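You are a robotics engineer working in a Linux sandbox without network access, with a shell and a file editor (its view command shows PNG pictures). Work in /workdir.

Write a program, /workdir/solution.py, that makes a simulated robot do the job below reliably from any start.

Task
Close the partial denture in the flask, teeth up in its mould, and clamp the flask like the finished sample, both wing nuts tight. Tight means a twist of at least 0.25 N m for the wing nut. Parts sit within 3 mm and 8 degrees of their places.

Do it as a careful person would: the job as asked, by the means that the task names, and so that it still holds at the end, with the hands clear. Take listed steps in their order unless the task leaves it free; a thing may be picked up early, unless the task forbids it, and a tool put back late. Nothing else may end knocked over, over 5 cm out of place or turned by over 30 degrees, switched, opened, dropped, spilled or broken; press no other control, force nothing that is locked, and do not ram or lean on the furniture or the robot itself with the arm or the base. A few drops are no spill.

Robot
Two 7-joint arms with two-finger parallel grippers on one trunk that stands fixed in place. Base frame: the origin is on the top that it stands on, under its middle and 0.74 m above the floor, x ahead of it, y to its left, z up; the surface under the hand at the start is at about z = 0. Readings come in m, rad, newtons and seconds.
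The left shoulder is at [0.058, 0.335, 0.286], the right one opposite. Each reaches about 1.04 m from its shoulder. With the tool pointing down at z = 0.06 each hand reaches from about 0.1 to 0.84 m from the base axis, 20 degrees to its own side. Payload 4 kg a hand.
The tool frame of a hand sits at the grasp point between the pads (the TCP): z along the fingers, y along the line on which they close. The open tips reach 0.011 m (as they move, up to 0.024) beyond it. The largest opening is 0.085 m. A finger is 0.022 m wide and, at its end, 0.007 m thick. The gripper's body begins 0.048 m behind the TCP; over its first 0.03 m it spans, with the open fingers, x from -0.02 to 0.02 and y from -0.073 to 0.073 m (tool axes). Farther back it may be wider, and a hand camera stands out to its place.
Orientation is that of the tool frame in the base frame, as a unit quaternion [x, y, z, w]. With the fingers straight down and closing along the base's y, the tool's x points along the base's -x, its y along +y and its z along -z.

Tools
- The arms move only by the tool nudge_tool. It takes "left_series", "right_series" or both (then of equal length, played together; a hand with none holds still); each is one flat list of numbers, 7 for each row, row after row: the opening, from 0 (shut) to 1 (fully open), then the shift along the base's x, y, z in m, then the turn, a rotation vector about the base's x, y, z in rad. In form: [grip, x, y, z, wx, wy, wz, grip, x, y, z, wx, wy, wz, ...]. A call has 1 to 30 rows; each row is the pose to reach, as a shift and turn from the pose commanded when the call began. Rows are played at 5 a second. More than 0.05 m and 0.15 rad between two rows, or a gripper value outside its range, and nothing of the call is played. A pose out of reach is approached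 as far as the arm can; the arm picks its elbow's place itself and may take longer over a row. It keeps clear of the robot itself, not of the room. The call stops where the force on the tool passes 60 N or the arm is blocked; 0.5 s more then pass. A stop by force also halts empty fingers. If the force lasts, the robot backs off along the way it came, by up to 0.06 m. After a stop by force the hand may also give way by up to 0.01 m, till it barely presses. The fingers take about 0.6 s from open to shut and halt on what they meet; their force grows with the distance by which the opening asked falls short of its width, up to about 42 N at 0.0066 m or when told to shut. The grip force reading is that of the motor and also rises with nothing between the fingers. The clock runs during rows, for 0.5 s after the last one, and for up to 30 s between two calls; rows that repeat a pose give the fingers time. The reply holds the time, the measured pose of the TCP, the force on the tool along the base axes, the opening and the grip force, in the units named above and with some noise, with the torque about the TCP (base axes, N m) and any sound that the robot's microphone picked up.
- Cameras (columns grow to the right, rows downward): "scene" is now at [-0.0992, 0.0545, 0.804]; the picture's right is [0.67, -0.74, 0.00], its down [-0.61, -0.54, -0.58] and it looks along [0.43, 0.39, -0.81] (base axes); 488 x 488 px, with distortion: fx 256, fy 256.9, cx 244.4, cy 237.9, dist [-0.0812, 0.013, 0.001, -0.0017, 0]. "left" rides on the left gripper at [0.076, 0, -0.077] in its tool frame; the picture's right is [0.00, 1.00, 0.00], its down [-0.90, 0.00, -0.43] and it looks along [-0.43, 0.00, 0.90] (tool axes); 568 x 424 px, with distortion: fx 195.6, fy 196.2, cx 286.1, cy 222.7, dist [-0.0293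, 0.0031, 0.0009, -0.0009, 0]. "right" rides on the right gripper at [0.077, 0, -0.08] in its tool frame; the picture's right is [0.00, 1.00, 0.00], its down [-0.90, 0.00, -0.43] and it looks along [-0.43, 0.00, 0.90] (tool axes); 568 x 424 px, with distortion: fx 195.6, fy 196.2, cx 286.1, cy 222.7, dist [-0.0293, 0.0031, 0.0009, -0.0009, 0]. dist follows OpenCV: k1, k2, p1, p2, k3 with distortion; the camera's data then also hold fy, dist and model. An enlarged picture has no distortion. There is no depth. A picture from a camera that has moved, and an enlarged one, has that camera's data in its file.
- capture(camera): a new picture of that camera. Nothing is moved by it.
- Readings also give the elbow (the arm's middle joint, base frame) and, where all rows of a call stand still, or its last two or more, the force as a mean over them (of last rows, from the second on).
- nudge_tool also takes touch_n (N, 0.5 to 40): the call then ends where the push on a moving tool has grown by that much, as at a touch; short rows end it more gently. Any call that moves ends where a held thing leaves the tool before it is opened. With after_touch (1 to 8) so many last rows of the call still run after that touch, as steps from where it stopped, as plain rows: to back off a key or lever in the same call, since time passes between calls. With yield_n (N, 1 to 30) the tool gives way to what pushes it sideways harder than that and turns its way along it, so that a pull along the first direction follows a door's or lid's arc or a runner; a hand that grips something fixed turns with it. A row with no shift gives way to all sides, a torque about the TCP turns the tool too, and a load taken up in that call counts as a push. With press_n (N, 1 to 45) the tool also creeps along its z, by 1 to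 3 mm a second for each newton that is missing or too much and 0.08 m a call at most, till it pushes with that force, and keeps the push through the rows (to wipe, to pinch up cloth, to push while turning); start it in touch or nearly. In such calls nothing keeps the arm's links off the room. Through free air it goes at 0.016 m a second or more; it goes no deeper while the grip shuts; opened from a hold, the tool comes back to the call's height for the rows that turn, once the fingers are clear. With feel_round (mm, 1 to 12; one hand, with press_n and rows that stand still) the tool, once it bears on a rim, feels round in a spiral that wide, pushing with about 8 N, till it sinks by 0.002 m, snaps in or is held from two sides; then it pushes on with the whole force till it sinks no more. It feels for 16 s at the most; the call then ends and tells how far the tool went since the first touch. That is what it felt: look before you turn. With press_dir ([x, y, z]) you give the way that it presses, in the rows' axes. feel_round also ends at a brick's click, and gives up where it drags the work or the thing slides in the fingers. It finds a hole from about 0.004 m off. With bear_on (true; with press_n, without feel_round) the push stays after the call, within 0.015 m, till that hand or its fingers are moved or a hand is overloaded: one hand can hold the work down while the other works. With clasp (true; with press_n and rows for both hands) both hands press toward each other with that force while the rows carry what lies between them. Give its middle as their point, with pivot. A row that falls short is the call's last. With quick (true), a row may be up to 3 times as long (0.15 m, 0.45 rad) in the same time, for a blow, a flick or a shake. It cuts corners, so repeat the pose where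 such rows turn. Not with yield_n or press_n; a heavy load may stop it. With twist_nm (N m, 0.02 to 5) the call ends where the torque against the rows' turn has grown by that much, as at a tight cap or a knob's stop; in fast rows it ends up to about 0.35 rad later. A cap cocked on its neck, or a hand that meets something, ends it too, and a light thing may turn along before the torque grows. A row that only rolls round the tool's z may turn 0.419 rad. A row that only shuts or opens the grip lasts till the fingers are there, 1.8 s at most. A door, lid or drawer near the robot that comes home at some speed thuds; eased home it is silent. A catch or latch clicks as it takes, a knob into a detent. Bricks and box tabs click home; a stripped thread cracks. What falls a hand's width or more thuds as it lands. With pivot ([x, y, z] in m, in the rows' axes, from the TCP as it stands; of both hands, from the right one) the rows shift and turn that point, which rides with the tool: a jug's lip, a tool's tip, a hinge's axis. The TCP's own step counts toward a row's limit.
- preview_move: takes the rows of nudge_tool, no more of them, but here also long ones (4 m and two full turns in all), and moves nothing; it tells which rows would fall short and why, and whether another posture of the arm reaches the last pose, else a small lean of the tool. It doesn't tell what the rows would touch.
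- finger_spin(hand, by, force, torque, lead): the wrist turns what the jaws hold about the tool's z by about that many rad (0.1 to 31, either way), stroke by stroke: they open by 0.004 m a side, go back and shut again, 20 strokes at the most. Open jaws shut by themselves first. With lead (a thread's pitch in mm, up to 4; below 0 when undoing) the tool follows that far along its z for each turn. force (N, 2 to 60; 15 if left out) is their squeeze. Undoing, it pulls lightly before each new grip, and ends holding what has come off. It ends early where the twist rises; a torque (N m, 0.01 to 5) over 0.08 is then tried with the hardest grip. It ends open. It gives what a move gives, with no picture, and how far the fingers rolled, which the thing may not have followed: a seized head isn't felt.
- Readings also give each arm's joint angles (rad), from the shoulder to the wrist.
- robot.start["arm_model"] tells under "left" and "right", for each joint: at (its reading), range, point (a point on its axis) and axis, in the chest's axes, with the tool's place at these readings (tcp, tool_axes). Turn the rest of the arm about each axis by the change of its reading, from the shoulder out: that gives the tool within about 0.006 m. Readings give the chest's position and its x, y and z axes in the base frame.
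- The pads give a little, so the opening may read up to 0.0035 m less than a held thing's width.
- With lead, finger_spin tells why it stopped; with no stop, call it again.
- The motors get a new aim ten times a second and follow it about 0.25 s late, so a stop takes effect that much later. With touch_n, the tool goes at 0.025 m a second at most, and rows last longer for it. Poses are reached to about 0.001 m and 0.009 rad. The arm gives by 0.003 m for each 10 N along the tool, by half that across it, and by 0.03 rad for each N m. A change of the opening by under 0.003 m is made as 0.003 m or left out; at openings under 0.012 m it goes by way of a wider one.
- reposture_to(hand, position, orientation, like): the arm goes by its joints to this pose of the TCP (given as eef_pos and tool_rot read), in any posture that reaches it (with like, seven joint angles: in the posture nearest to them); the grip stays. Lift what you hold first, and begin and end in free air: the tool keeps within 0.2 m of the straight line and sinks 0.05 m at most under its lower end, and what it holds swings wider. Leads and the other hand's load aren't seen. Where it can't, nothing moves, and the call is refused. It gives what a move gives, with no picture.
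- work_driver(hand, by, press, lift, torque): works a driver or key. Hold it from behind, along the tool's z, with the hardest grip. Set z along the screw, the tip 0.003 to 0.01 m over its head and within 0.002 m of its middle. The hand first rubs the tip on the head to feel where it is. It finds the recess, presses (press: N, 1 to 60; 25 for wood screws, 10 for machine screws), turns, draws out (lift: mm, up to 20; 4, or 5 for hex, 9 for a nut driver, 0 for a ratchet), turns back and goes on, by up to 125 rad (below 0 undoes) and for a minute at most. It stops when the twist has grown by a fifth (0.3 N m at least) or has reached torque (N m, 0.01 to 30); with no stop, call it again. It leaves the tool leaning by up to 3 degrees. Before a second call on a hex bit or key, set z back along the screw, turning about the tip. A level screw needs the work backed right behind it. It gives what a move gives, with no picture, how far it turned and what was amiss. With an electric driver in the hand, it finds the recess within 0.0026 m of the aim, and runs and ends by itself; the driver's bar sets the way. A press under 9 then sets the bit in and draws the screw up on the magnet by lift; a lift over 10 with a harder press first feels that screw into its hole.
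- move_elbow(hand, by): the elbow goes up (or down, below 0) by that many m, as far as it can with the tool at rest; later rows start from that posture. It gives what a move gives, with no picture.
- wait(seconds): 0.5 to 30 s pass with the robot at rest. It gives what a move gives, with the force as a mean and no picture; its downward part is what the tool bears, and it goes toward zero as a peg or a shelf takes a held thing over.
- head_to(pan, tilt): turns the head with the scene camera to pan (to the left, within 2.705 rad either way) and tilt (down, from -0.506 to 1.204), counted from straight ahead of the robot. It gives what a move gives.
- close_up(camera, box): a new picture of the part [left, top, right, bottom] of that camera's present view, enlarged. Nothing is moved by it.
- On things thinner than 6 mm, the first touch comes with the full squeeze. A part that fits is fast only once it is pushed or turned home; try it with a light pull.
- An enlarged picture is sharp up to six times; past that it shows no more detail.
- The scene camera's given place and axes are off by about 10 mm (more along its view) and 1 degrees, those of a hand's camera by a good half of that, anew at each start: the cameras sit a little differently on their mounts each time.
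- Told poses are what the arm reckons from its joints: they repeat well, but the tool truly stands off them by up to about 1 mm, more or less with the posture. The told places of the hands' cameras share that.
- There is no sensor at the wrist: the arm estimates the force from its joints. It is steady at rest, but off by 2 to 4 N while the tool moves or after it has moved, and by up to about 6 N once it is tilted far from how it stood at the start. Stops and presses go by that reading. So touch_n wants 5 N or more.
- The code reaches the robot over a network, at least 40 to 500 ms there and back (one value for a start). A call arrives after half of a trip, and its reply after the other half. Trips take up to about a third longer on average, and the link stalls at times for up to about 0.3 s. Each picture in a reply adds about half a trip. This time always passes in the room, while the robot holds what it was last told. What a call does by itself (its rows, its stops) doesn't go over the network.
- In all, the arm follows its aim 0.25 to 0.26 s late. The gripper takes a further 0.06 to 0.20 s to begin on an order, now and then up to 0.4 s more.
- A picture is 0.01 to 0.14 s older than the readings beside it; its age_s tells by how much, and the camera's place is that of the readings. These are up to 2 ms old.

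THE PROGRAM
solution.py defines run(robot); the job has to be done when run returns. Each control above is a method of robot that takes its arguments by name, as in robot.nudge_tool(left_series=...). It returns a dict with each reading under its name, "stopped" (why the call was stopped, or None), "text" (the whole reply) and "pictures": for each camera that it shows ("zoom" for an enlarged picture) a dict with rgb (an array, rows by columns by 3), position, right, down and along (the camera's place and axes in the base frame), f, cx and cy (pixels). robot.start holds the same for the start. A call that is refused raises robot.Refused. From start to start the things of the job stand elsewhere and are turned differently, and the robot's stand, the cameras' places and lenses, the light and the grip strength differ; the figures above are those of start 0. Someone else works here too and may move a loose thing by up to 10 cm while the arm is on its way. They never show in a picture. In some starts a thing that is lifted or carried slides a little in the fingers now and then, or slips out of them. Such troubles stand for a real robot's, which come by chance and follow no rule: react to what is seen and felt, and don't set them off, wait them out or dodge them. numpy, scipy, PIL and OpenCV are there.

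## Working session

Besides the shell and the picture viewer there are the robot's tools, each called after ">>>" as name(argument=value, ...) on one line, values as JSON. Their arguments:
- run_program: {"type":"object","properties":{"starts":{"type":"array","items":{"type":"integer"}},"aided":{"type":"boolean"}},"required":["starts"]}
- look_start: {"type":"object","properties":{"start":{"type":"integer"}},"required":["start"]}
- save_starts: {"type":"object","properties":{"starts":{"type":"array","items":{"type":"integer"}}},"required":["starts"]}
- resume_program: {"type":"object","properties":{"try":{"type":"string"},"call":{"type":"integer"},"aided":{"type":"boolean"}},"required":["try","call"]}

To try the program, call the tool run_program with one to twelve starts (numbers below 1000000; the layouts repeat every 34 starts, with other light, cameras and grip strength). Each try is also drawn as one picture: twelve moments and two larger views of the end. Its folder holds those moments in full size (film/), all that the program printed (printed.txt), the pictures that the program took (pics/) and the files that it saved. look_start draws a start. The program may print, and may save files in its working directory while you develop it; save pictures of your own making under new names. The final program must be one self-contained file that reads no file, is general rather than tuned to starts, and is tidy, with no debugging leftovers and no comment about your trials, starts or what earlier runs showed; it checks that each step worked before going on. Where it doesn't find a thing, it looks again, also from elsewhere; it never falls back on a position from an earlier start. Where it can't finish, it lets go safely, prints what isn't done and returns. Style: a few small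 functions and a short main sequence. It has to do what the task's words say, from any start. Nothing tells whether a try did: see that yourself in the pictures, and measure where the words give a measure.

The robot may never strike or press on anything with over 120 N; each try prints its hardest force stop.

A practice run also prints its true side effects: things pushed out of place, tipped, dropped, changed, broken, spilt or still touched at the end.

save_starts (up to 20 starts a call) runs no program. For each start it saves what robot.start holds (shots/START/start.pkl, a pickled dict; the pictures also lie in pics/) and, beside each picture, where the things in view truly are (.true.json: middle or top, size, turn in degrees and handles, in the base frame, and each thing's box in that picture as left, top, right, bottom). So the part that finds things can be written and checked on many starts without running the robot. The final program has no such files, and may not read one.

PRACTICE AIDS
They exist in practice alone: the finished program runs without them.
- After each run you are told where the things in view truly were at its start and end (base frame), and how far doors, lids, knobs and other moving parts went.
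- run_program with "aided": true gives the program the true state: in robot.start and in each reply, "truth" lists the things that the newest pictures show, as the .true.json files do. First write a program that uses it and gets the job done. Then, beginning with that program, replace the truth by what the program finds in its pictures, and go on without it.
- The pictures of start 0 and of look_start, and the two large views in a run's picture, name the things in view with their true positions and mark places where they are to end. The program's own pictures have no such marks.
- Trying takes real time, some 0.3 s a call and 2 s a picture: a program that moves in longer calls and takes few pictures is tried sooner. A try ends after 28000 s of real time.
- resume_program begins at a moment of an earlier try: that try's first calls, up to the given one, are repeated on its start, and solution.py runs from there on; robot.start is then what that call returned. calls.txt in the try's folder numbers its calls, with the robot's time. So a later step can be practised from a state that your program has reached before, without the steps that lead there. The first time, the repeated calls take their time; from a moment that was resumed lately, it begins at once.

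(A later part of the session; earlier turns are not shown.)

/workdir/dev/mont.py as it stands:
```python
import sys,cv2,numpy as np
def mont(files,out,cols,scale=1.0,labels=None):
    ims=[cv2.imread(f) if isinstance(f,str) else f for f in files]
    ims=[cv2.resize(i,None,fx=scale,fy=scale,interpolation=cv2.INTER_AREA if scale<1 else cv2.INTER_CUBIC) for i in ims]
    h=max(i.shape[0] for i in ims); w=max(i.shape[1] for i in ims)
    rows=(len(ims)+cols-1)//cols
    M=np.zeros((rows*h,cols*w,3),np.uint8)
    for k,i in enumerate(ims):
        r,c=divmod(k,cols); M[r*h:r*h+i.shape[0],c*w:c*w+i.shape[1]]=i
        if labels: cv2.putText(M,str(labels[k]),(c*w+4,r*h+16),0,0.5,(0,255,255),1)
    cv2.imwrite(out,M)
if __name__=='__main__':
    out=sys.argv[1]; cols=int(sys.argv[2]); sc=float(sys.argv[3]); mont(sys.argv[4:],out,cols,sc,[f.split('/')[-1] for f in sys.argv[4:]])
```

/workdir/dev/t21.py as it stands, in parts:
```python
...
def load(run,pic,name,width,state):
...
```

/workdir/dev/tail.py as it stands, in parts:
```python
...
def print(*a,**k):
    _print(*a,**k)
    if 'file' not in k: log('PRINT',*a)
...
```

```bash
cd /workdir && cat src/d_scene.py
```

```text
# ---------------------------------------------------------------- the parts

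@dataclass(eq=False)
class Rest:
    """A way in which a part usually lies on the table."""
    warmth: float = None        # log of red over blue about its middle, less that of the table
    pose: np.ndarray = field(default_factory=frame)


@dataclass(eq=False)
class Kind:
    """Each hold is the axis along which the fingers close, the point between their pads and the width there (mm).

    The first hold is the one with which the part is put in its place.
    """
    name: str
    shape: Shape
    holds: list
    rests: list
    seat: float = 0.0           # the height of its foot over that of the part that it goes onto
    hover: float = 0.0          # how high over its seat it is lined up
    telltale: Shape = None      # the edges that tell one end from the other


@cache
def stack(count):
    holds = [(Y, (x, 0, 9), 80) for x in (-21, 21)] + [(X, (x, 0, 63), 8) for x in (-58, 58)]
    return Kind("clamp", Shape(stack_faces(count), 1.3), holds, [Rest(None if count else 0.1)])


def by_walls(z):
    return [(Y, (0, 0, z), 56), (X, (0, 0, z), 78), *[(Y, (x, 0, z + 4), 56) for x in (-21, 21)],
            *[(X, (0, y, z + 4), 78) for y in (-11, 11)]]


X, Y, Z = range(3)
STUDS = (-0.058, 0.058)
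TIGHT = 0.5     # N m; twice what is asked, as the readings are noisy
DENTURE_SHAPE = Shape(denture_faces(), 0.5)
SAMPLE = Kind("finished sample", Shape(stack_faces(7), 1.3), [], [Rest(0.66)])
LOWER = Kind("lower flask half", Shape(lower_faces(), 0.9), by_walls(12), [Rest(0.58)], 0.012, 0.008,
             Shape(mould_faces(), 0.5))
DENTURE = Kind("denture", DENTURE_SHAPE, [(Y, (6, 0, 13), 10), (X, (0, 0, 10), 36), (Z, (4, 0, 7.5), 15)],
               [Rest(0.48)], 0.0183, 0.009, DENTURE_SHAPE)
RING = Kind("flask ring", Shape(ring_faces(), 0.9), by_walls(11), [Rest(0.15)], 0.022, 0.014)
LID = Kind("flask lid", Shape(lid_faces(), 0.7), by_walls(12), [Rest(1.28)], 0.018, 0.01)
BAR = Kind("pressure bar", Shape(bar_faces(), 0.8),
           [(Y, (x, 0, 7), 22) for x in (0, -40, 40)] + [(Z, (x, y, 5), 10) for x in (0, -30, 30) for y in (-6, 6)],
           [Rest(0.33)], 0.067, 0.034)
NUT = Kind("wing nut", Shape(nut_faces(), 0.5),
           [(Y, (0, 0, 10), 17), (X, (0, 0, 14.5), 40), (Z, (0, 0, 9), 18), *[(Y, (x, 0, 14), 3.4) for x in (-21, 21)]],
           [Rest(0.25), Rest(0.17, frame((0, 0.0105, 0.0085), (np.pi / 2, 0, 0)))], 0.0175, 0.015)
ON_TABLE = (0.01, 0.01, 0.0002, 0.002, 0.002, 0.2)      # leeways for a fit
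AS_TAKEN = (0.003, 0.0005, 0.00002, 0.005, 0.005, 0.02)


def resting(shape, turn):
    """The pose of a shape that is so turned and touches the table."""
    pose = frame(turn=turn)
    return raised(pose, max(0, -apply(pose, shape.points)[:, 2].min()))


def attitude(shape, pose):
    """The shape laid squarely on the table, with the same side up as it has at this pose."""
    axis = np.abs(pose[2, :3]).argmax()
    up = np.eye(3)[axis] * np.sign(pose[2, axis])
    return resting(shape, np.cross(up, (0, 0, np.pi / 2)) + (np.pi * (up[2] < 0), 0, 0))


def on_rim(kind, pose):
    return kind is NUT and abs(pose[2, 1]) > 0.9


def rolled(kind, pose):
    """How far a nut that lies on its rim has rolled from having its wings level."""
    return np.arctan(pose[2, 0] / pose[2, 1]) if on_rim(kind, pose) else 0.0


def unrolled(kind, pose):
    """The pose without a roll that is too slight to matter to a grip."""
    roll = rolled(kind, pose)
    return pose @ flat(0, 0, -roll * (abs(roll) < 0.15))


def squared(kind, pose):
    """The nearest pose at which the part lies squarely on the table."""
    lying = attitude(kind.shape, pose) @ flat(0, 0, rolled(kind, pose))
    return levelled(pose @ inv(lying)) @ lying


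@dataclass(eq=False)
class Part:
    kind: Kind
    base: "Part" = None         # the part that it goes onto
    offset: float = 0.0         # where along that part
    pose: np.ndarray = None
    seen: bool = False          # whether it is believed to be at that pose
    lead: float = 0.0           # how much better that pose has fitted than the one half a turn round
    former: list = field(default_factory=list)      # poses from which it had to be moved to another spot
    failed: list = field(default_factory=list)      # poses of the tool at which it could not be taken
    seated: bool = False
    slack: float = 12 * np.pi   # of a nut on its stud: the angle still to turn until it meets the bar
    twists: list = field(default_factory=list)      # felt while it was tightened

    @property
    def points(self):
        return apply(self.pose, self.kind.shape.points)

    @property
    def mesh(self):
        return apply(self.pose, self.kind.shape.triangles)

    @property
    def seat(self):
        return self.base.pose @ frame((self.offset, 0, self.kind.seat))

    @property
    def near_seat(self):
        return bool(self.base) and upright(self.pose) and norm(change(self.seat, self.pose)[:2]) < 0.007

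    @property
    def tight(self):
        return sum(self.twists[-2:]) > 2 * TIGHT or sum(self.twists[-5:]) > 5 * 0.75 * TIGHT

    @property
    def seats(self):
        turns = {NUT: (np.pi / 2, -np.pi / 2), DENTURE: (0,)}.get(self.kind, (0, np.pi))
        return [self.seat @ flat(0, 0, turn) for turn in turns]

    def seat_like(self, pose):
        return min(self.seats, key=lambda seat: abs(change(seat, pose)[5]))


# ---------------------------------------------------------------- the map of the table

CELL, CORNER, CELLS = 0.003, np.array([-0.6, -1.2]), (540, 800)
LEVELS = (0.005, 0.012, 0.02, 0.03, 0.045, 0.06, 0.08, 0.1, 0.12, 0.15, 0.17)
UNSEEN = 0.18       # the height taken for what no view looks past
TALL = 0.3          # and for whatever may stand beyond the table
POSTS = (((0, 0), 1.0), ((0.06, 0.33), 0.35), ((0.06, -0.33), 0.35))      # the robot's own: place and height
POST_RADIUS = 0.046


def cells(points):
    index = np.clip(np.round((points[..., :2] - CORNER) / CELL).astype(int), 0, np.array(CELLS) - 1)
    return index[..., 0], index[..., 1]


def grown(grid, by):
    size = 2 * round(by / CELL) + 1
    return cv2.dilate(grid, cv2.getStructuringElement(cv2.MORPH_ELLIPSE, (size, size)))


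def painted(mesh, grid=None, corner=CORNER):
    """A grid that holds the height of these triangles over each cell."""
    grid = np.zeros(CELLS, np.float32) if grid is None else grid
    for triangle in mesh[np.argsort(mesh[:, :, 2].max(1))]:
        corners = np.round((triangle[:, 1::-1] - corner[::-1]) / CELL * 16).astype(np.int32)
        cv2.fillConvexPoly(grid, corners, float(triangle[:, 2].max()), shift=4)
    return grid


def tints(view):
    """Each pixel's blue over red, its green over both and its brightness, as logs; and whether it is smooth there."""
    red, green, blue = np.log(view.image + 4).transpose(2, 0, 1)
    return (np.dstack([blue - red, green - (red + blue) / 2, blue]),
            cv2.morphologyEx(blue, cv2.MORPH_GRADIENT, np.ones((3, 3))) < 0.1)


def table_blue(views):
    """The table is the bluest of the large plain things: how blue it is in one camera's views."""
    plain = [tint[smooth & (np.abs(tint[..., 1]) < 0.1) & (tint[..., 2] > 4), 0][::20]
             for tint, smooth in map(tints, views)]
    return np.percentile(np.concatenate(plain), 80)


def bare_table(view, blue):
    """Which pixels show the bare table, and how warm its colour is."""
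    tint, smooth = tints(view)
    bluish = (np.abs(tint[..., 0] - blue) < 0.18) & (np.abs(tint[..., 1]) < 0.1) & (tint[..., 2] > 4)
    if bluish.mean() < 0.02:
        return np.zeros(smooth.shape, np.uint8), -blue
    usual = np.median(tint[bluish], axis=0)
    off = cv2.GaussianBlur(tint, (0, 0), 1) - usual
    bare = smooth & (np.abs(off[..., 0]) < 0.14) & (np.abs(off[..., 1]) < 0.04) & (off[..., 2] > -0.6)
    _, patches = cv2.connectedComponents(cv2.morphologyEx(bare.astype(np.uint8), cv2.MORPH_OPEN, np.ones((7, 7))))
    bright = np.bincount(patches.ravel(), off[..., 2].ravel() + 0.3) > 0
    return (bright[patches] & (patches > 0)).astype(np.uint8), -usual[0]


def carve(views):
    """For each cell, the lowest height through which some view shows the bare table."""
    heights = np.full(CELLS, UNSEEN, np.float32)
    i, j = np.ogrid[:CELLS[0], :CELLS[1]]
    blues = {arm: table_blue([view for view in views if view.arm is arm]) for arm in {view.arm for view in views}}
    for view in views:
        view.bare, view.warmth = bare_table(view, blues[view.arm])
        lens = np.array([[view.f, 0, view.centre[0]], [0, view.f, view.centre[1]], [0, 0, 1]]) @ inv(view.camera)[:3]
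        for z in LEVELS:
            m = lens @ np.array([[0, CELL, CORNER[0]], [CELL, 0, CORNER[1]], [0, 0, z], [0, 0, 1]])
            free = cv2.warpPerspective(view.bare, m, CELLS[::-1], flags=cv2.INTER_NEAREST | cv2.WARP_INVERSE_MAP)
            heights[(free > 0) & (m[2, 0] * j + m[2, 1] * i + m[2, 2] > 0) & (heights > z)] = z
    return np.where(heights > LEVELS[0], heights, 0)


def post_gap(points):
    """How near these points come to the robot's mast and to the columns of its arms."""
    return min(np.where(points[..., 2] < top, norm(points[..., :2] - place, axis=-1), 1).min() - POST_RADIUS
               for place, top in POSTS)


def obstacles(heights, parts):
    """From the carved map: the table's top, and safe heights for all that is on it except these parts."""
    table = np.zeros(CELLS, np.uint8)
    cv2.fillConvexPoly(table, cv2.convexHull(cv2.findNonZero((heights == 0).astype(np.uint8))), 1)
    known = grown((painted(np.concatenate([part.mesh for part in parts])) > 0).astype(np.uint8), 0.015) > 0
    posts = np.zeros(CELLS, np.uint8)
    posts[cells(np.array([place for place, _ in POSTS]))] = 1
    posts = grown(posts, 0.06) > 0
    result = np.minimum(0.7 * (CELL * cv2.distanceTransform(1 - table, cv2.DIST_L2, 5) - 0.05), UNSEEN).clip(0)
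    count, labels = cv2.connectedComponents(((heights > 0) & (grown(1 - table, 0.021) == 0)).astype(np.uint8))
    for blob in (labels == label for label in range(1, count)):
        if blob.sum() > 12 and known[blob].mean() < 0.6:
            unknown = heights * (blob & ~known & ~posts)
            if not posts[blob].any():   # it may be wider at the top than at the foot
                unknown = grown((unknown > 0) * unknown.max(), 0.15 * unknown.max())
            result = np.maximum(result, unknown)
    return grown(1 - table, 0.03) == 0, result


# ---------------------------------------------------------------- finding the parts

@cache
def stencils(kind, rest):
    """For each heading, a filter that answers to the part's outline with bare table round it."""
    result = []
    for yaw in np.radians(np.arange(0, 180 if upright(rest.pose) else 360, 10)):
        mesh = apply(flat(0, 0, yaw) @ rest.pose, kind.shape.triangles)
        half = round(np.abs(mesh[..., :2]).max() / CELL) + 6
        height = painted(mesh, np.zeros((2 * half + 1,) * 2, np.float32), np.full(2, -half * CELL))
        core, whole = height > 0.15 * height.max(), binary_fill_holes(height).astype(np.uint8)
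        rim = grown(whole, 0.012) - grown(whole, 0.006)
        result.append((yaw, (core / core.sum() - rim / rim.sum()).astype(np.float32)))
    return result


def likely_places(occupied, wanted, kind, rest):
    """Where the map shows something with the outline of such a part, and how clearly."""
    yaws, filters = zip(*stencils(kind, rest))
    answers = np.array([cv2.filter2D(occupied, -1, f) for f in filters])
    best = answers.max(0) * wanted
    for _ in range(8):
        i, j = np.unravel_index(best.argmax(), CELLS)
        if best[i, j] > 0.4:
            yield flat(*(CORNER + CELL * np.array([i, j])), yaws[answers[:, i, j].argmax()]), best[i, j]
        cv2.circle(best, (int(j), int(i)), 8, 0, -1)


def clearness(view, place, radius):
    """How good a view is of this place: near, steep, and with bare table to be seen round it."""
    if not view.shows(view.pixels(place), 15):
        return 0
    pixels = view.pixels(np.c_[circle(radius) + place[:2], np.zeros(20)])
    bare = view.bare[tuple(pixels[view.shows(pixels)].round().astype(int).T[::-1])].sum() / 20
    return bare ** 2 * view.camera[2, 3] / norm(view.camera[:3, 3] - place) ** 2


def warmth(view, kind, pose):
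    a, b = 0.55 * kind.shape.points.max(0)[:2]
    height = 0.012 if kind.name == "clamp" else 0.7 * kind.shape.points[:, 2].max()
    middle = np.array([(x * a, y * b, height) for x, y in product(np.linspace(-1, 1, 7), repeat=2)])
    red, _, blue = np.log(sample(view.image, view.pixels(apply(pose, middle))[None])[0] + 4).T
    return np.mean(red - blue) - view.warmth


def examine(views, kind, rest, place):
    """Fits a part to the clearest views of a place; the score is for its edges and its colour."""
    radius = norm(kind.shape.points[:, :2], axis=1).max()
    clear = np.array([clearness(view, place[:3, 3], radius + 0.008) for view in views])
    views = [views[i] for i in np.argsort(-clear)[:2] if clear[i] >= 0.3 * clear.max()]
    flips = (0, np.pi) if kind.telltale or not upright(rest.pose) else (0,)
    starts = [place @ flat(0, 0, step * 0.0035 / radius + flip) @ rest.pose for step in range(-4, 5) for flip in flips]
    fits = [search(view, kind.shape, starts, 0.007, (0.01, 0.01, 0.0001, 0.0005, 0.0005, 0.2), keep=2)
            for view in views]
    off = 0 if rest.warmth is None else min(abs(warmth(v, kind, f.pose) - rest.warmth) for v, f in zip(views, fits))
    return Fit(max(fits, key=lambda f: f.score).pose, np.mean([f.score for f in fits]) - 0.6 * max(0, off - 0.15))


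def area(kind, pose):
    """The cells on and closely round a part."""
    grid = np.zeros(CELLS, np.uint8)
    i, j = cells(apply(pose, kind.shape.points))
    cv2.fillConvexPoly(grid, cv2.convexHull(np.c_[j, i].astype(np.int32)), 1)
    return grown(grid, 0.003) > 0


def identify(views, heights, missing, known):
    """Gives each missing part the place that fits it best among those that no other part has."""
    occupied, free = (heights > 0).astype(np.float32), np.ones(CELLS, bool)
    for part in known:
        free &= ~area(part.kind, part.pose)
    found = [(outline + f.score, kind, rest, f.pose)
             for kind in {part.kind for part in missing} for rest in kind.rests
             for place, outline in likely_places(occupied, free, kind, rest)
             for f in [examine(views, kind, rest, place)] if f.score > 0.4 and outline + f.score > 1.27]
    for _, kind, rest, pose in sorted(found, key=lambda entry: -entry[0]):
        part = next((part for part in missing if part.kind is kind and not part.seen), None)
        if part and free[area(kind, pose)].mean() > 0.7:
            part.pose, part.seen, part.lead = levelled(pose @ inv(rest.pose)) @ rest.pose, True, 0.0
            free &= ~area(kind, pose)


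# ---------------------------------------------------------------- finding a part that may lie anyhow

WAYS = 12       # the directions of edges that are told apart


def new_edges(view, known):
    """For each direction, how far (m) each pixel is from an edge that the known things do not explain."""
    doubled, strength = slopes(view.image)
    angle = np.arctan2(doubled[..., 1], doubled[..., 0]) / 2
    gradient = [(10 * np.sqrt(strength) * f(angle)).astype(np.int16) for f in (np.cos, np.sin)]
    edges = cv2.Canny(*gradient, 30, 55, L2gradient=True)
    meshes = [thing.mesh for thing in known]
    for i, thing in enumerate(known):
        shape, cover = thing.kind.shape, meshes[:i] + meshes[i + 1:]
        pose = fit(view, shape, thing.pose, (0.001, 0.001, 0.0002, 0.002, 0.002, 0.02), cover).pose
        for pixel in view.pixels(apply(pose, shape.points[visible_edges(view, shape, pose, cover, 5000)])):
            cv2.circle(edges, pixel.round().astype(int).tolist(), 2, 0, -1)
    blanks = [(edges == 0) | (np.cos(2 * (angle - way)) < 0.85) for way in np.arange(WAYS) * np.pi / WAYS]
    gaps = np.array([cv2.distanceTransform(blank.astype(np.uint8), cv2.DIST_L2, 3) for blank in blanks])
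    return gaps * view.camera[2, 3] / view.f


def nearness(view, shape, index, poses, reach):
    """For each of some poses that are much alike, how near the given edge points come to new edges."""
    points, pose = shape.points[index], poses[len(poses) // 2]
    _, normals = edge_normals(view, apply(pose, points), shape.tangents[index] @ pose[:3, :3].T)
    ways = np.round(np.arctan2(normals[:, 1], normals[:, 0]) * WAYS / np.pi).astype(int) % WAYS
    placed = points @ poses[:, :3, :3].transpose(0, 2, 1) + poses[:, None, :3, 3]
    pixels = np.clip(view.pixels(placed) + 0.5, 0, view.size - 1)
    return 1 / (1 + (view.gaps[ways, pixels[..., 1].astype(int), pixels[..., 0].astype(int)] / reach) ** 2)


def best_pose(views, shape, poses, reach, indices):
    scores = np.hstack([nearness(view, shape, index, poses, reach) for view, index in zip(views, indices)]).mean(1)
    return Fit(poses[scores.argmax()], scores.max())


def some_edges(views, shape, pose, most):
    return [index[::len(index) // most + 1] for index in (facing_edges(view, shape, pose) for view in views)]


def landings(views, shape, places, support, dice):
    """For many attitudes, most of them near to square, the best place at which to lie on what is there."""
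    middle, points = shape.points.mean(0), shape.points[::len(shape.points) // 150]
    sides = np.array([(0, 0, 0), (2, 0, 0), (1, 0, 0), (-1, 0, 0), (0, 1, 0), (0, -1, 0)]) * np.pi / 2
    for side in dice.choice(sides, 1500, p=(0.3, 0.2, 0.17, 0.17, 0.08, 0.08)):
        tilt = dice.normal(size=3) * dice.choice((0, 0.12, 0.4), 3) * (1, 1, 0)
        turn = flat(0, 0, dice.uniform(0, 2 * np.pi)) @ frame(turn=tilt) @ frame(turn=side) @ frame(-middle)
        poses, body = np.tile(turn, (len(places), 1, 1)), apply(turn, points)
        poses[:, :3, 3] += np.c_[places, (support[cells(places[:, None] + body[:, :2])] - body[:, 2]).max(1)]
        yield best_pose(views, shape, poses, 0.003, some_edges(views, shape, poses[len(poses) // 2], 40))


def climb(views, shape, pose, reach, indices, dice):
    """The best of many poses near this one."""
    middle = shape.points.mean(0)
    radius = norm(shape.points - middle, axis=1).mean()
    for spread in reach * np.array([1.5, 1, 0.6, 0.4]):
        steps = np.tile(np.eye(4), (120, 1, 1))
        noise = dice.normal(size=(119, 6)) * (dice.random((119, 6)) < 0.6) * spread
        steps[1:, :3, 3], steps[1:, :3, :3] = noise[:, :3], Rot.from_rotvec(noise[:, 3:] / radius).as_matrix()
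        found = best_pose(views, shape, pose @ frame(middle) @ steps @ frame(-middle), reach, indices)
        pose = found.pose
    return found


def distinct(shape, fits, count):
    """The best fits, no two of them alike."""
    kept, corners = [], shape.points[::len(shape.points) // 8]
    for found in sorted(fits, key=lambda f: -f.score):
        apart = (np.abs(apply(found.pose, corners) - apply(f.pose, corners)).max() > 0.004 for f in kept)
        if len(kept) < count and all(apart):
            kept.append(found)
    return kept


def find_anyhow(views, shape, places, known):
    """The pose, at one of the places and on top of the known things, that explains most of the new edges."""
    dice, cover, middle = np.random.default_rng(0), [thing.mesh for thing in known], shape.points.mean(0)
    for view in views:
        view.gaps = new_edges(view, known)

    def settle(pose):
        for reach in (0.002, 0.0012, 0.0007):
            indices = [visible_edges(view, shape, pose, cover, 200) for view in views]
            pose = climb(views, shape, pose, reach, indices, dice).pose
        near = np.hstack([nearness(view, shape, visible_edges(view, shape, pose, cover, 5000), pose[None], 0.0007)[0]
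                          for view in views])
        new = (near - 0.25).sum() / sum(len(facing_edges(view, shape, frame(pose[:3, 3]))) for view in views)
        scores = [fit(view, shape, pose, np.repeat((0.002, 0.03), 3), cover).score for view in views]
        points = apply(pose, shape.points)
        buried = (support[cells(points)] > points[:, 2] + 0.003).mean()
        return Fit(pose, new + np.mean(scores) - max(0, buried - 0.3))

    support = cv2.erode(painted(np.concatenate(cover)), np.ones((3, 3))) if cover else np.zeros(CELLS)
    fits = list(landings(views, shape, places, support, dice))
    for count, reach in ((200, 0.003), (60, 0.002)):
        fits = [climb(views, shape, f.pose, reach, some_edges(views, shape, f.pose, 80), dice)
                for f in distinct(shape, fits, count)]
    best = max((settle(f.pose) for f in distinct(shape, fits, 12)), key=lambda f: f.score)
    twins = [best.pose @ frame(middle, np.pi * axis) @ frame(-middle) for axis in np.eye(3)]
    return max([best, *map(settle, twins)], key=lambda f: f.score)
```

```bash
cd /workdir && ls runs/066_start4002/pics | wc -l; ls runs/066_start4002/pics | head -20; awk '$2>395 && $2<560' runs/066_start4002/calls.txt | grep -v "close_up\|preview" | head -120 | tr '\n' ';'; echo; ls dev; ls runs/066_start4002/film
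```

```text
3616
000_left.json
000_left.png
000_right.json
000_right.png
000_scene.json
000_scene.png
013_zoom.json
013_zoom.png
015_zoom.json
015_zoom.png
017_zoom.json
017_zoom.png
018_zoom.json
018_zoom.png
019_zoom.json
019_zoom.png
020_zoom.json
020_zoom.png
021_zoom.json
021_zoom.png
292 395.7 s nudge_tool;294 397.2 s nudge_tool;295 400.7 s nudge_tool;296 401.8 s nudge_tool;297 403.0 s nudge_tool;302 409.5 s nudge_tool;304 412.2 s nudge_tool;305 414.2 s nudge_tool;306 415.1 s nudge_tool;307 416.1 s nudge_tool;308 417.4 s nudge_tool;309 418.8 s nudge_tool;311 422.3 s nudge_tool;312 423.9 s nudge_tool;313 425.0 s nudge_tool;314 426.2 s nudge_tool;318 432.3 s nudge_tool;319 434.8 s nudge_tool;321 437.3 s nudge_tool;322 439.2 s nudge_tool;323 440.2 s nudge_tool;324 441.4 s nudge_tool;325 442.7 s nudge_tool;327 446.4 s nudge_tool;328 448.0 s nudge_tool;329 449.3 s nudge_tool;330 450.4 s nudge_tool;334 455.4 s nudge_tool;335 456.7 s nudge_tool;337 458.8 s nudge_tool;338 460.7 s nudge_tool;339 461.7 s nudge_tool;340 463.0 s nudge_tool;342 464.5 s nudge_tool;344 466.4 s nudge_tool;345 467.6 s nudge_tool;346 468.7 s nudge_tool;348 473.0 s nudge_tool;349 474.7 s nudge_tool;352 478.9 s nudge_tool;355 483.0 s nudge_tool;358 487.3 s nudge_tool;361 522.0 s nudge_tool;362 526.3 s nudge_tool;370 529.9 s nudge_tool;378 538.7 s nudge_tool;379 542.9 s nudge_tool;380 545.0 s move_elbow;388 549.2 s nudge_tool;396 553.4 s nudge_tool;404 557.5 s nudge_tool;
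__pycache__
cal0.npy
cal0.py
cal1.npy
collect.py
e50.py
e51.py
e52.py
e53.py
e54.py
e55.py
ed.py
fit1.pkl
fit1.py
fit2.py
geo.py
layouts.py
layouts.txt
lib0.py
lint.py
m.png
m1.png
m2.png
m3.png
map.py
map0.pkl
map1.pkl
map2.pkl
mech.py
mont.py
o1.py
o1.txt
o2.txt
pad.py
pad2.py
pk.py
resume.txt
shapes.py
solve_mount.py
sv.py
t1.py
t10.py
t11.py
t12.py
t13.py
t14.py
t15.py
t16.py
t17.py
t18.py
t19.py
t2.py
t20.py
t21.py
t22.py
t3.py
t30.py
t31.py
t32.py
t33.py
t34.py
t35.py
t36.py
t4.py
t40.py
t5.py
t6.py
t7.py
t8.py
t9.py
tail.py
truth.py
vis.py
x_bar.py
x_drop.py
x_grid.py
x_hand.py
x_rep.py
x_short.py
00_0s.png
01_54s.png
02_142s.png
03_282s.png
04_435s.png
05_677s.png
06_1038s.png
07_1318s.png
08_1629s.png
09_2023s.png
10_2648s.png
11_3257s.png
```

```bash
cd /workdir && ls runs/066_start4002/pics | grep png | awk -F_ '{print $1"_"$2}' | sed -n 150,330p | tr '\n' ' '; echo; cat runs/066_start4002/pics/013_zoom.json; sed -n 325,362p runs/066_start4002/calls.txt
```

```text
1138_zoom.png 1139_zoom.png 1140_zoom.png 1143_zoom.png 1144_zoom.png 1145_zoom.png 1146_zoom.png 1147_zoom.png 1148_zoom.png 114_zoom.png 1154_zoom.png 1157_zoom.png 1160_zoom.png 1163_zoom.png 1168_zoom.png 1169_zoom.png 1170_zoom.png 1171_zoom.png 1172_zoom.png 1173_zoom.png 1176_zoom.png 1177_zoom.png 1178_zoom.png 1179_zoom.png 1180_zoom.png 1181_zoom.png 1185_zoom.png 1186_zoom.png 1187_zoom.png 1188_zoom.png 1189_zoom.png 1190_zoom.png 1193_zoom.png 1194_zoom.png 1195_zoom.png 1196_zoom.png 1197_zoom.png 1198_zoom.png 1201_zoom.png 1202_zoom.png 1203_zoom.png 1204_zoom.png 1205_zoom.png 1206_zoom.png 1209_zoom.png 1210_zoom.png 1211_zoom.png 1212_zoom.png 1213_zoom.png 1214_zoom.png 121_zoom.png 1222_zoom.png 1223_zoom.png 1224_zoom.png 1225_zoom.png 1226_zoom.png 1227_zoom.png 1236_zoom.png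 1237_zoom.png 1238_zoom.png 1239_zoom.png 1240_zoom.png 1241_zoom.png 1244_zoom.png 1245_zoom.png 1246_zoom.png 1247_zoom.png 1248_zoom.png 1249_zoom.png 1252_zoom.png 1253_zoom.png 1254_zoom.png 1255_zoom.png 1256_zoom.png 1257_zoom.png 1260_zoom.png 1261_zoom.png 1262_zoom.png 1263_zoom.png 1264_zoom.png 1265_zoom.png 1268_zoom.png 1269_zoom.png 1270_zoom.png 1271_zoom.png 1272_zoom.png 1273_zoom.png 1276_zoom.png 1277_zoom.png 1278_zoom.png 1279_zoom.png 1280_zoom.png 1281_zoom.png 1288_zoom.png 1289_zoom.png 128_zoom.png 1290_zoom.png 1291_zoom.png 1292_zoom.png 1293_zoom.png 1296_zoom.png 1297_zoom.png 1298_zoom.png 1299_zoom.png 1300_zoom.png 1301_zoom.png 1304_zoom.png 1305_zoom.png 1306_zoom.png 1307_zoom.png 1308_zoom.png 1309_zoom.png 1312_zoom.png 1313_zoom.png 1314_zoom.png 1315_zoom.png 1316_zoom.png 1317_zoom.png 1320_zoom.png 1321_zoom.png 1322_zoom.png 1323_zoom.png 1324_zoom.png 1325_zoom.png 1328_zoom.png 1329_zoom.png 1330_zoom.png 1331_zoom.png 1332_zoom.png 1333_zoom.png 133_zoom.png 1340_zoom.png 1341_zoom.png 1342_zoom.png 1343_zoom.png 1344_zoom.png 1345_zoom.png 1348_zoom.png 1349_zoom.png 1350_zoom.png 1351_zoom.png 1352_zoom.png 1353_zoom.png 1356_zoom.png 1359_zoom.png 1362_zoom.png 1366_zoom.png 1370_zoom.png 1371_zoom.png 1372_zoom.png 1373_zoom.png 1374_zoom.png 1375_zoom.png 1378_zoom.png 1379_zoom.png 1380_zoom.png 1381_zoom.png 1382_zoom.png 1383_zoom.png 1388_zoom.png 1389_zoom.png 138_zoom.png 1390_zoom.png 1391_zoom.png 1392_zoom.png 1393_zoom.png 1396_zoom.png 1397_zoom.png 1398_zoom.png 1399_zoom.png 1400_zoom.png 1401_zoom.png 1404_zoom.png 1405_zoom.png 1406_zoom.png 1407_zoom.png 1408_zoom.png 1409_zoom.png 1412_zoom.png 1413_zoom.png 1414_zoom.png 
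{"position": [-0.2502, 0.5074, 0.4108], "right": [-0.7432, 0.6691, 0.0004], "down": [0.6044, 0.6711, 0.4294], "along": [0.287, 0.3194, -0.9032], "f": 539.0, "cx": 285.4, "cy": 25.4, "age_s": 0.023}325 442.7 s nudge_tool
326 442.9 s preview_move
327 446.4 s nudge_tool
328 448.0 s nudge_tool
329 449.3 s nudge_tool
330 450.4 s nudge_tool
331 450.6 s preview_move
332 450.7 s preview_move
333 450.8 s preview_move
334 455.4 s nudge_tool
335 456.7 s nudge_tool
336 456.8 s close_up
337 458.8 s nudge_tool
338 460.7 s nudge_tool
339 461.7 s nudge_tool
340 463.0 s nudge_tool
341 463.1 s close_up
342 464.5 s nudge_tool
343 464.6 s preview_move
344 466.4 s nudge_tool
345 467.6 s nudge_tool
346 468.7 s nudge_tool
347 468.8 s preview_move
348 473.0 s nudge_tool
349 474.7 s nudge_tool
350 474.8 s close_up
351 474.9 s preview_move
352 478.9 s nudge_tool
353 478.9 s close_up
354 479.0 s preview_move
355 483.0 s nudge_tool
356 483.0 s close_up
357 483.4 s preview_move
358 487.3 s nudge_tool
359 487.4 s close_up
360 517.4 s preview_move
361 522.0 s nudge_tool
362 526.3 s nudge_tool
```

```bash
cd /workdir && ls runs/066_start4002/pics | grep png | sort -n | awk -F_ '$1>380 && $1<460 {printf "%s ", $1}'; echo; python - <<'E'
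import json,glob,re
for n in range(380,460):
    try: d=json.load(open(f'runs/066_start4002/pics/{n:03d}_zoom.json'))
    except FileNotFoundError: continue
    print(n,d['position'],d['along'],d['f'])
E
```

```text
385 388 392 395 400 401 402 403 404 405 408 409 410 411 412 413 419 420 421 422 423 424 427 428 429 430 431 432 435 436 437 438 439 440 443 444 445 446 447 448 457 458 459 
385 [0.3363, 0.5776, 0.2898] [0.4058, -0.1487, -0.9018] 401.6
388 [0.4814, 0.6486, 0.2901] [-0.1327, -0.4074, -0.9036] 401.6
392 [0.5587, 0.5059, 0.2903] [-0.4092, 0.1156, -0.9051] 403.0
395 [0.419, 0.4235, 0.2897] [0.104, 0.4208, -0.9012] 402.6
400 [0.2038, 0.6581, 0.4105] [0.3504, -0.2486, -0.903] 361.4
401 [0.2038, 0.6581, 0.4105] [0.3503, -0.2487, -0.903] 368.7
402 [0.2038, 0.6581, 0.4104] [0.3502, -0.2488, -0.903] 368.9
403 [0.2038, 0.6581, 0.4104] [0.3502, -0.2488, -0.903] 380.2
404 [0.2038, 0.6581, 0.4104] [0.3502, -0.2488, -0.903] 359.1
405 [0.2038, 0.6581, 0.4104] [0.3502, -0.2489, -0.903] 366.8
408 [0.387, 0.479, 0.4091] [0.0874, -0.422, -0.9024] 361.4
409 [0.3869, 0.479, 0.4091] [0.0874, -0.4221, -0.9023] 368.7
410 [0.3869, 0.479, 0.4091] [0.0875, -0.4221, -0.9023] 368.9
411 [0.3869, 0.479, 0.4091] [0.0875, -0.4221, -0.9023] 380.2
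412 [0.3869, 0.479, 0.4091] [0.0875, -0.422, -0.9023] 359.1
413 [0.3869, 0.4789, 0.4091] [0.0875, -0.422, -0.9023] 366.8
419 [0.3153, -0.1065, 0.4102] [0.3357, 0.2699, -0.9025] 361.4
420 [0.3153, -0.1065, 0.4102] [0.3358, 0.2698, -0.9025] 368.7
421 [0.3153, -0.1064, 0.4102] [0.3359, 0.2698, -0.9025] 368.9
422 [0.3154, -0.1064, 0.4102] [0.3359, 0.2699, -0.9025] 380.2
423 [0.3154, -0.1064, 0.4102] [0.3359, 0.2699, -0.9025] 359.1
424 [0.3154, -0.1064, 0.4102] [0.3359, 0.2699, -0.9025] 366.8
427 [0.5426, 0.1765, 0.41] [0.0673, 0.4231, -0.9036] 361.4
428 [0.5426, 0.1765, 0.41] [0.0673, 0.4231, -0.9036] 368.7
429 [0.5426, 0.1765, 0.4099] [0.0673, 0.4231, -0.9036] 368.9
430 [0.5426, 0.1765, 0.4099] [0.0673, 0.4231, -0.9036] 380.2
431 [0.5426, 0.1765, 0.4099] [0.0673, 0.4231, -0.9036] 359.1
432 [0.5426, 0.1765, 0.4099] [0.0672, 0.4231, -0.9036] 366.8
435 [0.5225, 0.538, 0.4097] [-0.2403, 0.3633, -0.9001] 361.4
436 [0.5225, 0.538, 0.4097] [-0.2403, 0.3633, -0.9001] 368.7
437 [0.5225, 0.538, 0.4097] [-0.2404, 0.3633, -0.9001] 368.9
438 [0.5225, 0.538, 0.4096] [-0.2404, 0.3632, -0.9001] 380.2
439 [0.5225, 0.538, 0.4096] [-0.2404, 0.3632, -0.9001] 359.1
440 [0.5225, 0.538, 0.4096] [-0.2404, 0.3632, -0.9001] 366.8
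443 [0.2645, 0.7935, 0.4106] [-0.4117, 0.1155, -0.904] 361.4
444 [0.2645, 0.7935, 0.4106] [-0.4117, 0.1155, -0.904] 368.7
445 [0.2646, 0.7935, 0.4106] [-0.4117, 0.1154, -0.904] 368.9
446 [0.2646, 0.7935, 0.4105] [-0.4117, 0.1154, -0.904] 380.2
447 [0.2646, 0.7935, 0.4105] [-0.4117, 0.1154, -0.904] 359.1
448 [0.2646, 0.7935, 0.4105] [-0.4117, 0.1154, -0.904] 366.8
457 [0.3155, 0.1073, 0.4094] [0.3355, -0.2649, -0.904] 361.4
458 [0.3156, 0.1073, 0.4094] [0.3355, -0.265, -0.904] 368.7
459 [0.3156, 0.1073, 0.4094] [0.3355, -0.265, -0.904] 368.9
```

```bash
cd /workdir && python - <<'E'
import json,glob,re
for n in range(330,386):
    try: d=json.load(open(f'runs/066_start4002/pics/{n:03d}_zoom.json'))
    except FileNotFoundError: continue
    print(n,d['position'],d['along'],d['f'])
E
cd runs/066_start4002/pics; F=$(ls *_zoom.png | sort -n | awk -F_ '$1>=345 && $1<=395' | tail -9); echo $F; python /workdir/dev/mont.py /workdir/dev/m.png 3 0.75 $F
```

```text
330 [0.5301, 0.4906, 0.2045] [-0.4174, 0.0374, -0.908] 393.5
335 [0.2387, 0.7179, 0.1607] [-0.1696, -0.3945, -0.9031] 1166.0
354 [0.3081, 0.6061, 0.1286] [-0.4597, 0.5475, -0.6993] 1166.0
370 [0.563, 0.6314, 0.1636] [-0.3297, -0.2783, -0.9021] 934.0
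376 [0.5599, 0.6355, 0.1096] [-0.3079, -0.3021, -0.9021] 975.2
385 [0.3363, 0.5776, 0.2898] [0.4058, -0.1487, -0.9018] 401.6
354_zoom.png 370_zoom.png 376_zoom.png 385_zoom.png 388_zoom.png 392_zoom.png 395_zoom.png
```

View /workdir/dev/m.png

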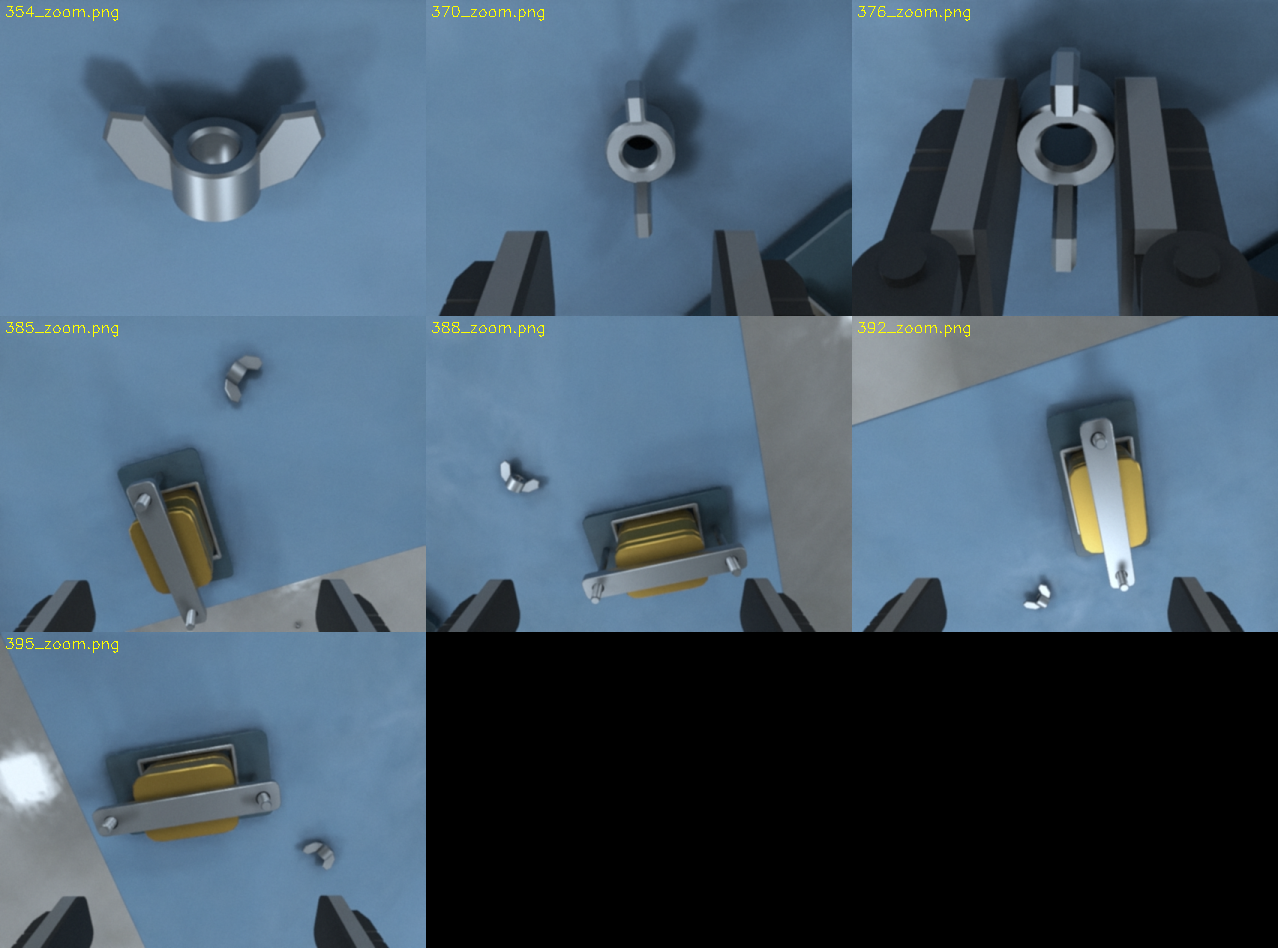

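```bash
cd /workdir && cat build.sh; cat dev/tail.py; ./build.sh dev; wc -l solution.py
```

```text
#!/bin/sh
cd /workdir; cat src/[a-z]_*.py > solution.py
if [ "$1" != final ]; then cat dev/tail.py $2 >> solution.py; fi
python -c "import ast;ast.parse(open('/workdir/solution.py').read())" && wc -l solution.py


# ======== development log
import pickle,time,traceback,gzip,os
np.set_printoptions(precision=1,suppress=True,linewidth=200)
LOG=open('log.txt','w'); ST=dict(t=0,truth=[],n=0,calls=0,prev=0,t0=time.time())
def log(*a): print(f"{ST['t']:6.1f}",*a,file=LOG,flush=True)
def ps(T):
    e=Rot.from_matrix(T[:3,:3]).as_euler('ZYX',degrees=True); return f"[{T[0,3]*1e3:.1f} {T[1,3]*1e3:.1f} {T[2,3]*1e3:.1f} | {e[0]:.1f} {e[1]:.1f} {e[2]:.1f}]"
class Spy:
    def __init__(s,r): s.r=r; s.start=r.start; s.Refused=r.Refused
    def __getattr__(s,n):
        def f(**k):
            try: r=getattr(s.r,n)(**k)
            except s.r.Refused as e: log('REFUSED',n,e); raise
            ST['t']=r.get('t',ST['t']); ST['calls']+=1
            if r.get('truth'): ST['truth']=r['truth']
            if 'left the tool' in r['text']: log('LOST')
            txt=[x for x in r['text'].split('\n') if x and not x.startswith(('t:','left_','right_','chest','head','left joints','right joints'))]
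            if n=='preview_move':
                ST['prev']+=1
                if 'every row is in reach' not in r['text']: log('    preview:',r['text'][:260].replace('\n',' '))
            elif n!='close_up' and txt and 'as much as was asked' not in str(txt): log('    reply',n,str(txt)[:300])
            return r
        return f
NAMES={}
def shape_name(sh):
    for k in (LOWER,DENTURE,RING,LID,BAR,NUT,SAMPLE):
        if k.shape is sh: return k.name
    return 'mould' if sh is LOWER.telltale else 'clamp'
def vs_truth(sh,T):
    n=shape_name(sh); P=apply(T,(sh.points.min(0)+sh.points.max(0))/2); c=[t for t in ST['truth'] if n in t['name']]
    if not c: return ''
    t=min(c,key=lambda t:norm(P-t['centre'])); return f"err {(P-t['centre'])*1e3} yaw {(np.degrees(np.arctan2(T[1,0],T[0,0]))-t['yaw']+90)%360-90:.0f} tilt {t['tilt']}"
_search=search
def search(view,shape,starts,span,leeway,cover=(),axes=None,keep=3):
    f=_search(view,shape,starts,span,leeway,cover,axes,keep)
    if keep==3:
        if not hasattr(view,'n'): ST['n']+=1; view.n=ST['n']; view.im=np.clip(view.image,0,255).astype(np.uint8)[:,:,::-1].copy(); view.k=0
        col=((0,255,0),(0,0,255),(255,255,0))[view.k%3]; view.k+=1
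        for q in view.pixels(apply(f.pose,shape.points[visible_edges(view,shape,f.pose,cover,500)])): cv2.circle(view.im,tuple(np.round(q*8).astype(int)),4,col,-1,cv2.LINE_AA,3)
        cv2.imwrite(f'o{view.n:03d}.jpg',view.im); log(f'  o{view.n:03d}',shape_name(shape)[-8:],f'{f.score:.2f}',ps(f.pose),vs_truth(shape,f.pose))
    return f
def wrapfn(name,after=None,before=None):
    g=globals(); f=g[name]
    def w(*a,**k):
        if before: before(*a,**k)
        r=f(*a,**k)
        if after: after(r,*a,**k)
        return r
    g[name]=w
def a_move(m,b,p):
    q=m.arm.polar(p.pose@m.grip.pose); e=m.arm.polar(m.goal@m.grip.pose)
    log('MOVE',p.kind.name,m.arm.name,'seat' if m.result is None else 'relay' if np.allclose(m.goal,m.result) else 'setup',f'w{m.grip.width*1e3:.0f} r{q[0]:.2f} tw{np.degrees(q[3]):.0f} lean{np.degrees(q[4]):.0f} -> r{e[0]:.2f} tw{np.degrees(e[3]):.0f}',ps(m.goal),f"(real {time.time()-ST['t0']:.0f}s, previews {ST['prev']})")
wrapfn('plan',a_move)
def a_ident(r,views,H,missing,known):
    log('IDENT',len(views),'views')
    for p in missing: log('   ',p.kind.name,*((ps(p.pose),vs_truth(p.kind.shape,p.pose)) if p.seen else ['MISSING']))
    ST['id']=ST.get('id',0)+1; cv2.imwrite(f"carve{ST['id']}.png",cv2.applyColorMap((np.sqrt(H/.2)*255).astype(np.uint8),cv2.COLORMAP_TURBO)[::-1,::-1])
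    pickle.dump([dict(im=cv2.imencode('.jpg',v.rgb,[1,97])[1],arm=v.arm.name,camera=v.camera,tool=v.tool,f=v.f,centre=v.centre,width=v.width) for v in views],open(f"views{ST['id']}.pkl",'wb'))
wrapfn('identify',a_ident)
wrapfn('find_mount',lambda r,a,v:log('MOUNT',a.name,round(r,2),a.mount_error*1e3))
wrapfn('choose_worker',lambda r,b:(log('WORKER',b.worker.name),pickle.dump((b.others,b.table),open('map.pkl','wb'))))
wrapfn('right_way_round',lambda r,v,p,c:p.kind.telltale and log('     lead',p.kind.name[-7:],round(p.lead,2),vs_truth(p.kind.shape,p.pose)))
wrapfn('travel',lambda r,b,a,g:log('  at',a.name,ps(a.pose),np.degrees(a.read('joint angles')).round(),'elbow',round(a.read('elbow')[2],2)))
wrapfn('turn_nut',lambda r,a,n,x,**k:log(f'  turn {np.degrees(x):.0f} slack {np.degrees(n.slack):.0f} T {r} F',a.read('wrist_force'),'w',a.width,'tw',round(np.degrees(a.twist))))
wrapfn('locate_held',lambda r,b,v,a:log('     held',ps(inv(a.first_grip.pose)),'->',ps(inv(a.grip.pose)),vs_truth(a.load.kind.shape,a.load.pose)))
wrapfn('pick',lambda r,b,p,m:log('  picked w',m.arm.grip.width))
def a_any(r,views,shape,places,known):
    ST['any']=n=ST.get('any',0)+1; ims=[]
    log(f'ANY{n}',shape_name(shape),len(views),len(places),f'{r.score:.2f}',ps(r.pose),vs_truth(shape,r.pose),f"(real {time.time()-ST['t0']:.0f}s)")
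    pickle.dump((shape_name(shape),places,[(k.kind.name,k.pose) for k in known],ST['truth'],[dict(im=cv2.imencode('.jpg',v.rgb,[1,97])[1],arm=v.arm.name,camera=v.camera,tool=v.tool,f=v.f,centre=v.centre,width=v.width) for v in views]),open(f'any{n}.pkl','wb'))
    for v in views:
        im=v.rgb[:,:,::-1].copy(); ims.append(im)
        for q in v.pixels(apply(r.pose,shape.points[visible_edges(v,shape,r.pose,[k.mesh for k in known],400)])): cv2.circle(im,tuple(np.round(q*8).astype(int)),4,(0,255,0),-1,cv2.LINE_AA,3)
    cv2.imwrite(f'any{n}.jpg',np.hstack([cv2.resize(i,(568,424)) for i in ims]))
wrapfn('find_anyhow',a_any)
_jaws=Arm.jaws
def jaws(s,o):
    _jaws(s,o)
    if o==0 and s.pose[2,3]<.1: log('  shut',s.width)
Arm.jaws=jaws
_sink=Arm.sink
def sink(s,d,*a,**k):
    z=s.pose[2,3]; r=_sink(s,d,*a,**k); log(f'  sank {(z-s.pose[2,3])*1e3:.1f} of {d*1e3:.1f}',r,s.read('wrist_force')); return r
Arm.sink=sink
_print=print
def print(*a,**k):
    _print(*a,**k)
    if 'file' not in k: log('PRINT',*a)
def registry(spy):
    reg={'robot':spy}
    for k in (LOWER,DENTURE,RING,LID,BAR,NUT,SAMPLE,stack(0)):
        reg[k.name]=k
    return reg
CLS={c.__name__:c for c in (Bench,Arm,Part,Grip)}
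def freeze(o,ids,memo):
    if id(o) in ids: return ('@reg',ids[id(o)])
    if type(o) in CLS.values():
        if id(o) not in memo:
            memo[id(o)]=None; memo[id(o)]=(type(o).__name__,{k:freeze(v,ids,memo) for k,v in vars(o).items() if k not in('readings','lens')})
        return ('@obj',id(o))
    if isinstance(o,list): return [freeze(v,ids,memo) for v in o]
    return o
def save_state(b,*a):
    spy=b.arms[0].robot; memo={}; root=freeze(b,{id(v):k for k,v in registry(spy).items()},memo)
    if not os.path.exists('start.pkl'): pickle.dump(dict(spy.start),open('start.pkl','wb'))
    rd=[{k:v for k,v in x.readings.items() if k not in('pictures','truth')} for x in b.arms]
    with gzip.open(f"state{ST['calls']}.pkl",'wb',1) as f: pickle.dump((root,memo,rd,ST['n']),f)
    log('STATE',ST['calls'])
def load_state(spy,folder,call):
    root,memo,rd,ST['n']=pickle.load(gzip.open(f'{folder}/state{call}.pkl')); reg=registry(spy); objs={k:object.__new__(CLS[v[0]]) for k,v in memo.items()}
    def thaw(o):
        if isinstance(o,tuple) and o and isinstance(o[0],str) and o[0][0]=='@': return reg[o[1]] if o[0]=='@reg' else objs[o[1]]
        return [thaw(v) for v in o] if isinstance(o,list) else o
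    for k,v in memo.items(): vars(objs[k]).update({n:thaw(x) for n,x in v[1].items()})
    b=thaw(root); spy.start=pickle.load(open(f'{folder}/start.pkl','rb')); ST['calls']=call
    for x,r in zip(b.arms,rd):
        y=Arm(spy,x.name); x.lens,x.size,x.mount=y.lens,y.size,y.mount; x.note(r)
    return b
for n in ('bring_on','run_down','tighten'): wrapfn(n,before=save_state)
_run=run
def run(robot):
    spy=Spy(robot)
    if robot.start.get('t',1)>0:
        folder,call=next(l.split() for l in open('/workdir/dev/resume.txt') if l.split()[0].split('_')[1]==os.getcwd().split('_')[1]); b=load_state(spy,'/workdir/runs/'+folder,int(call))
        globals()['Bench']=lambda r:b
    try: _run(spy)
    except Exception: log(traceback.format_exc()); raise
    finally: log('END real',round(time.time()-ST['t0']),'calls',ST['calls'],'previews',ST['prev'])
2072 solution.py
2072 solution.py
```

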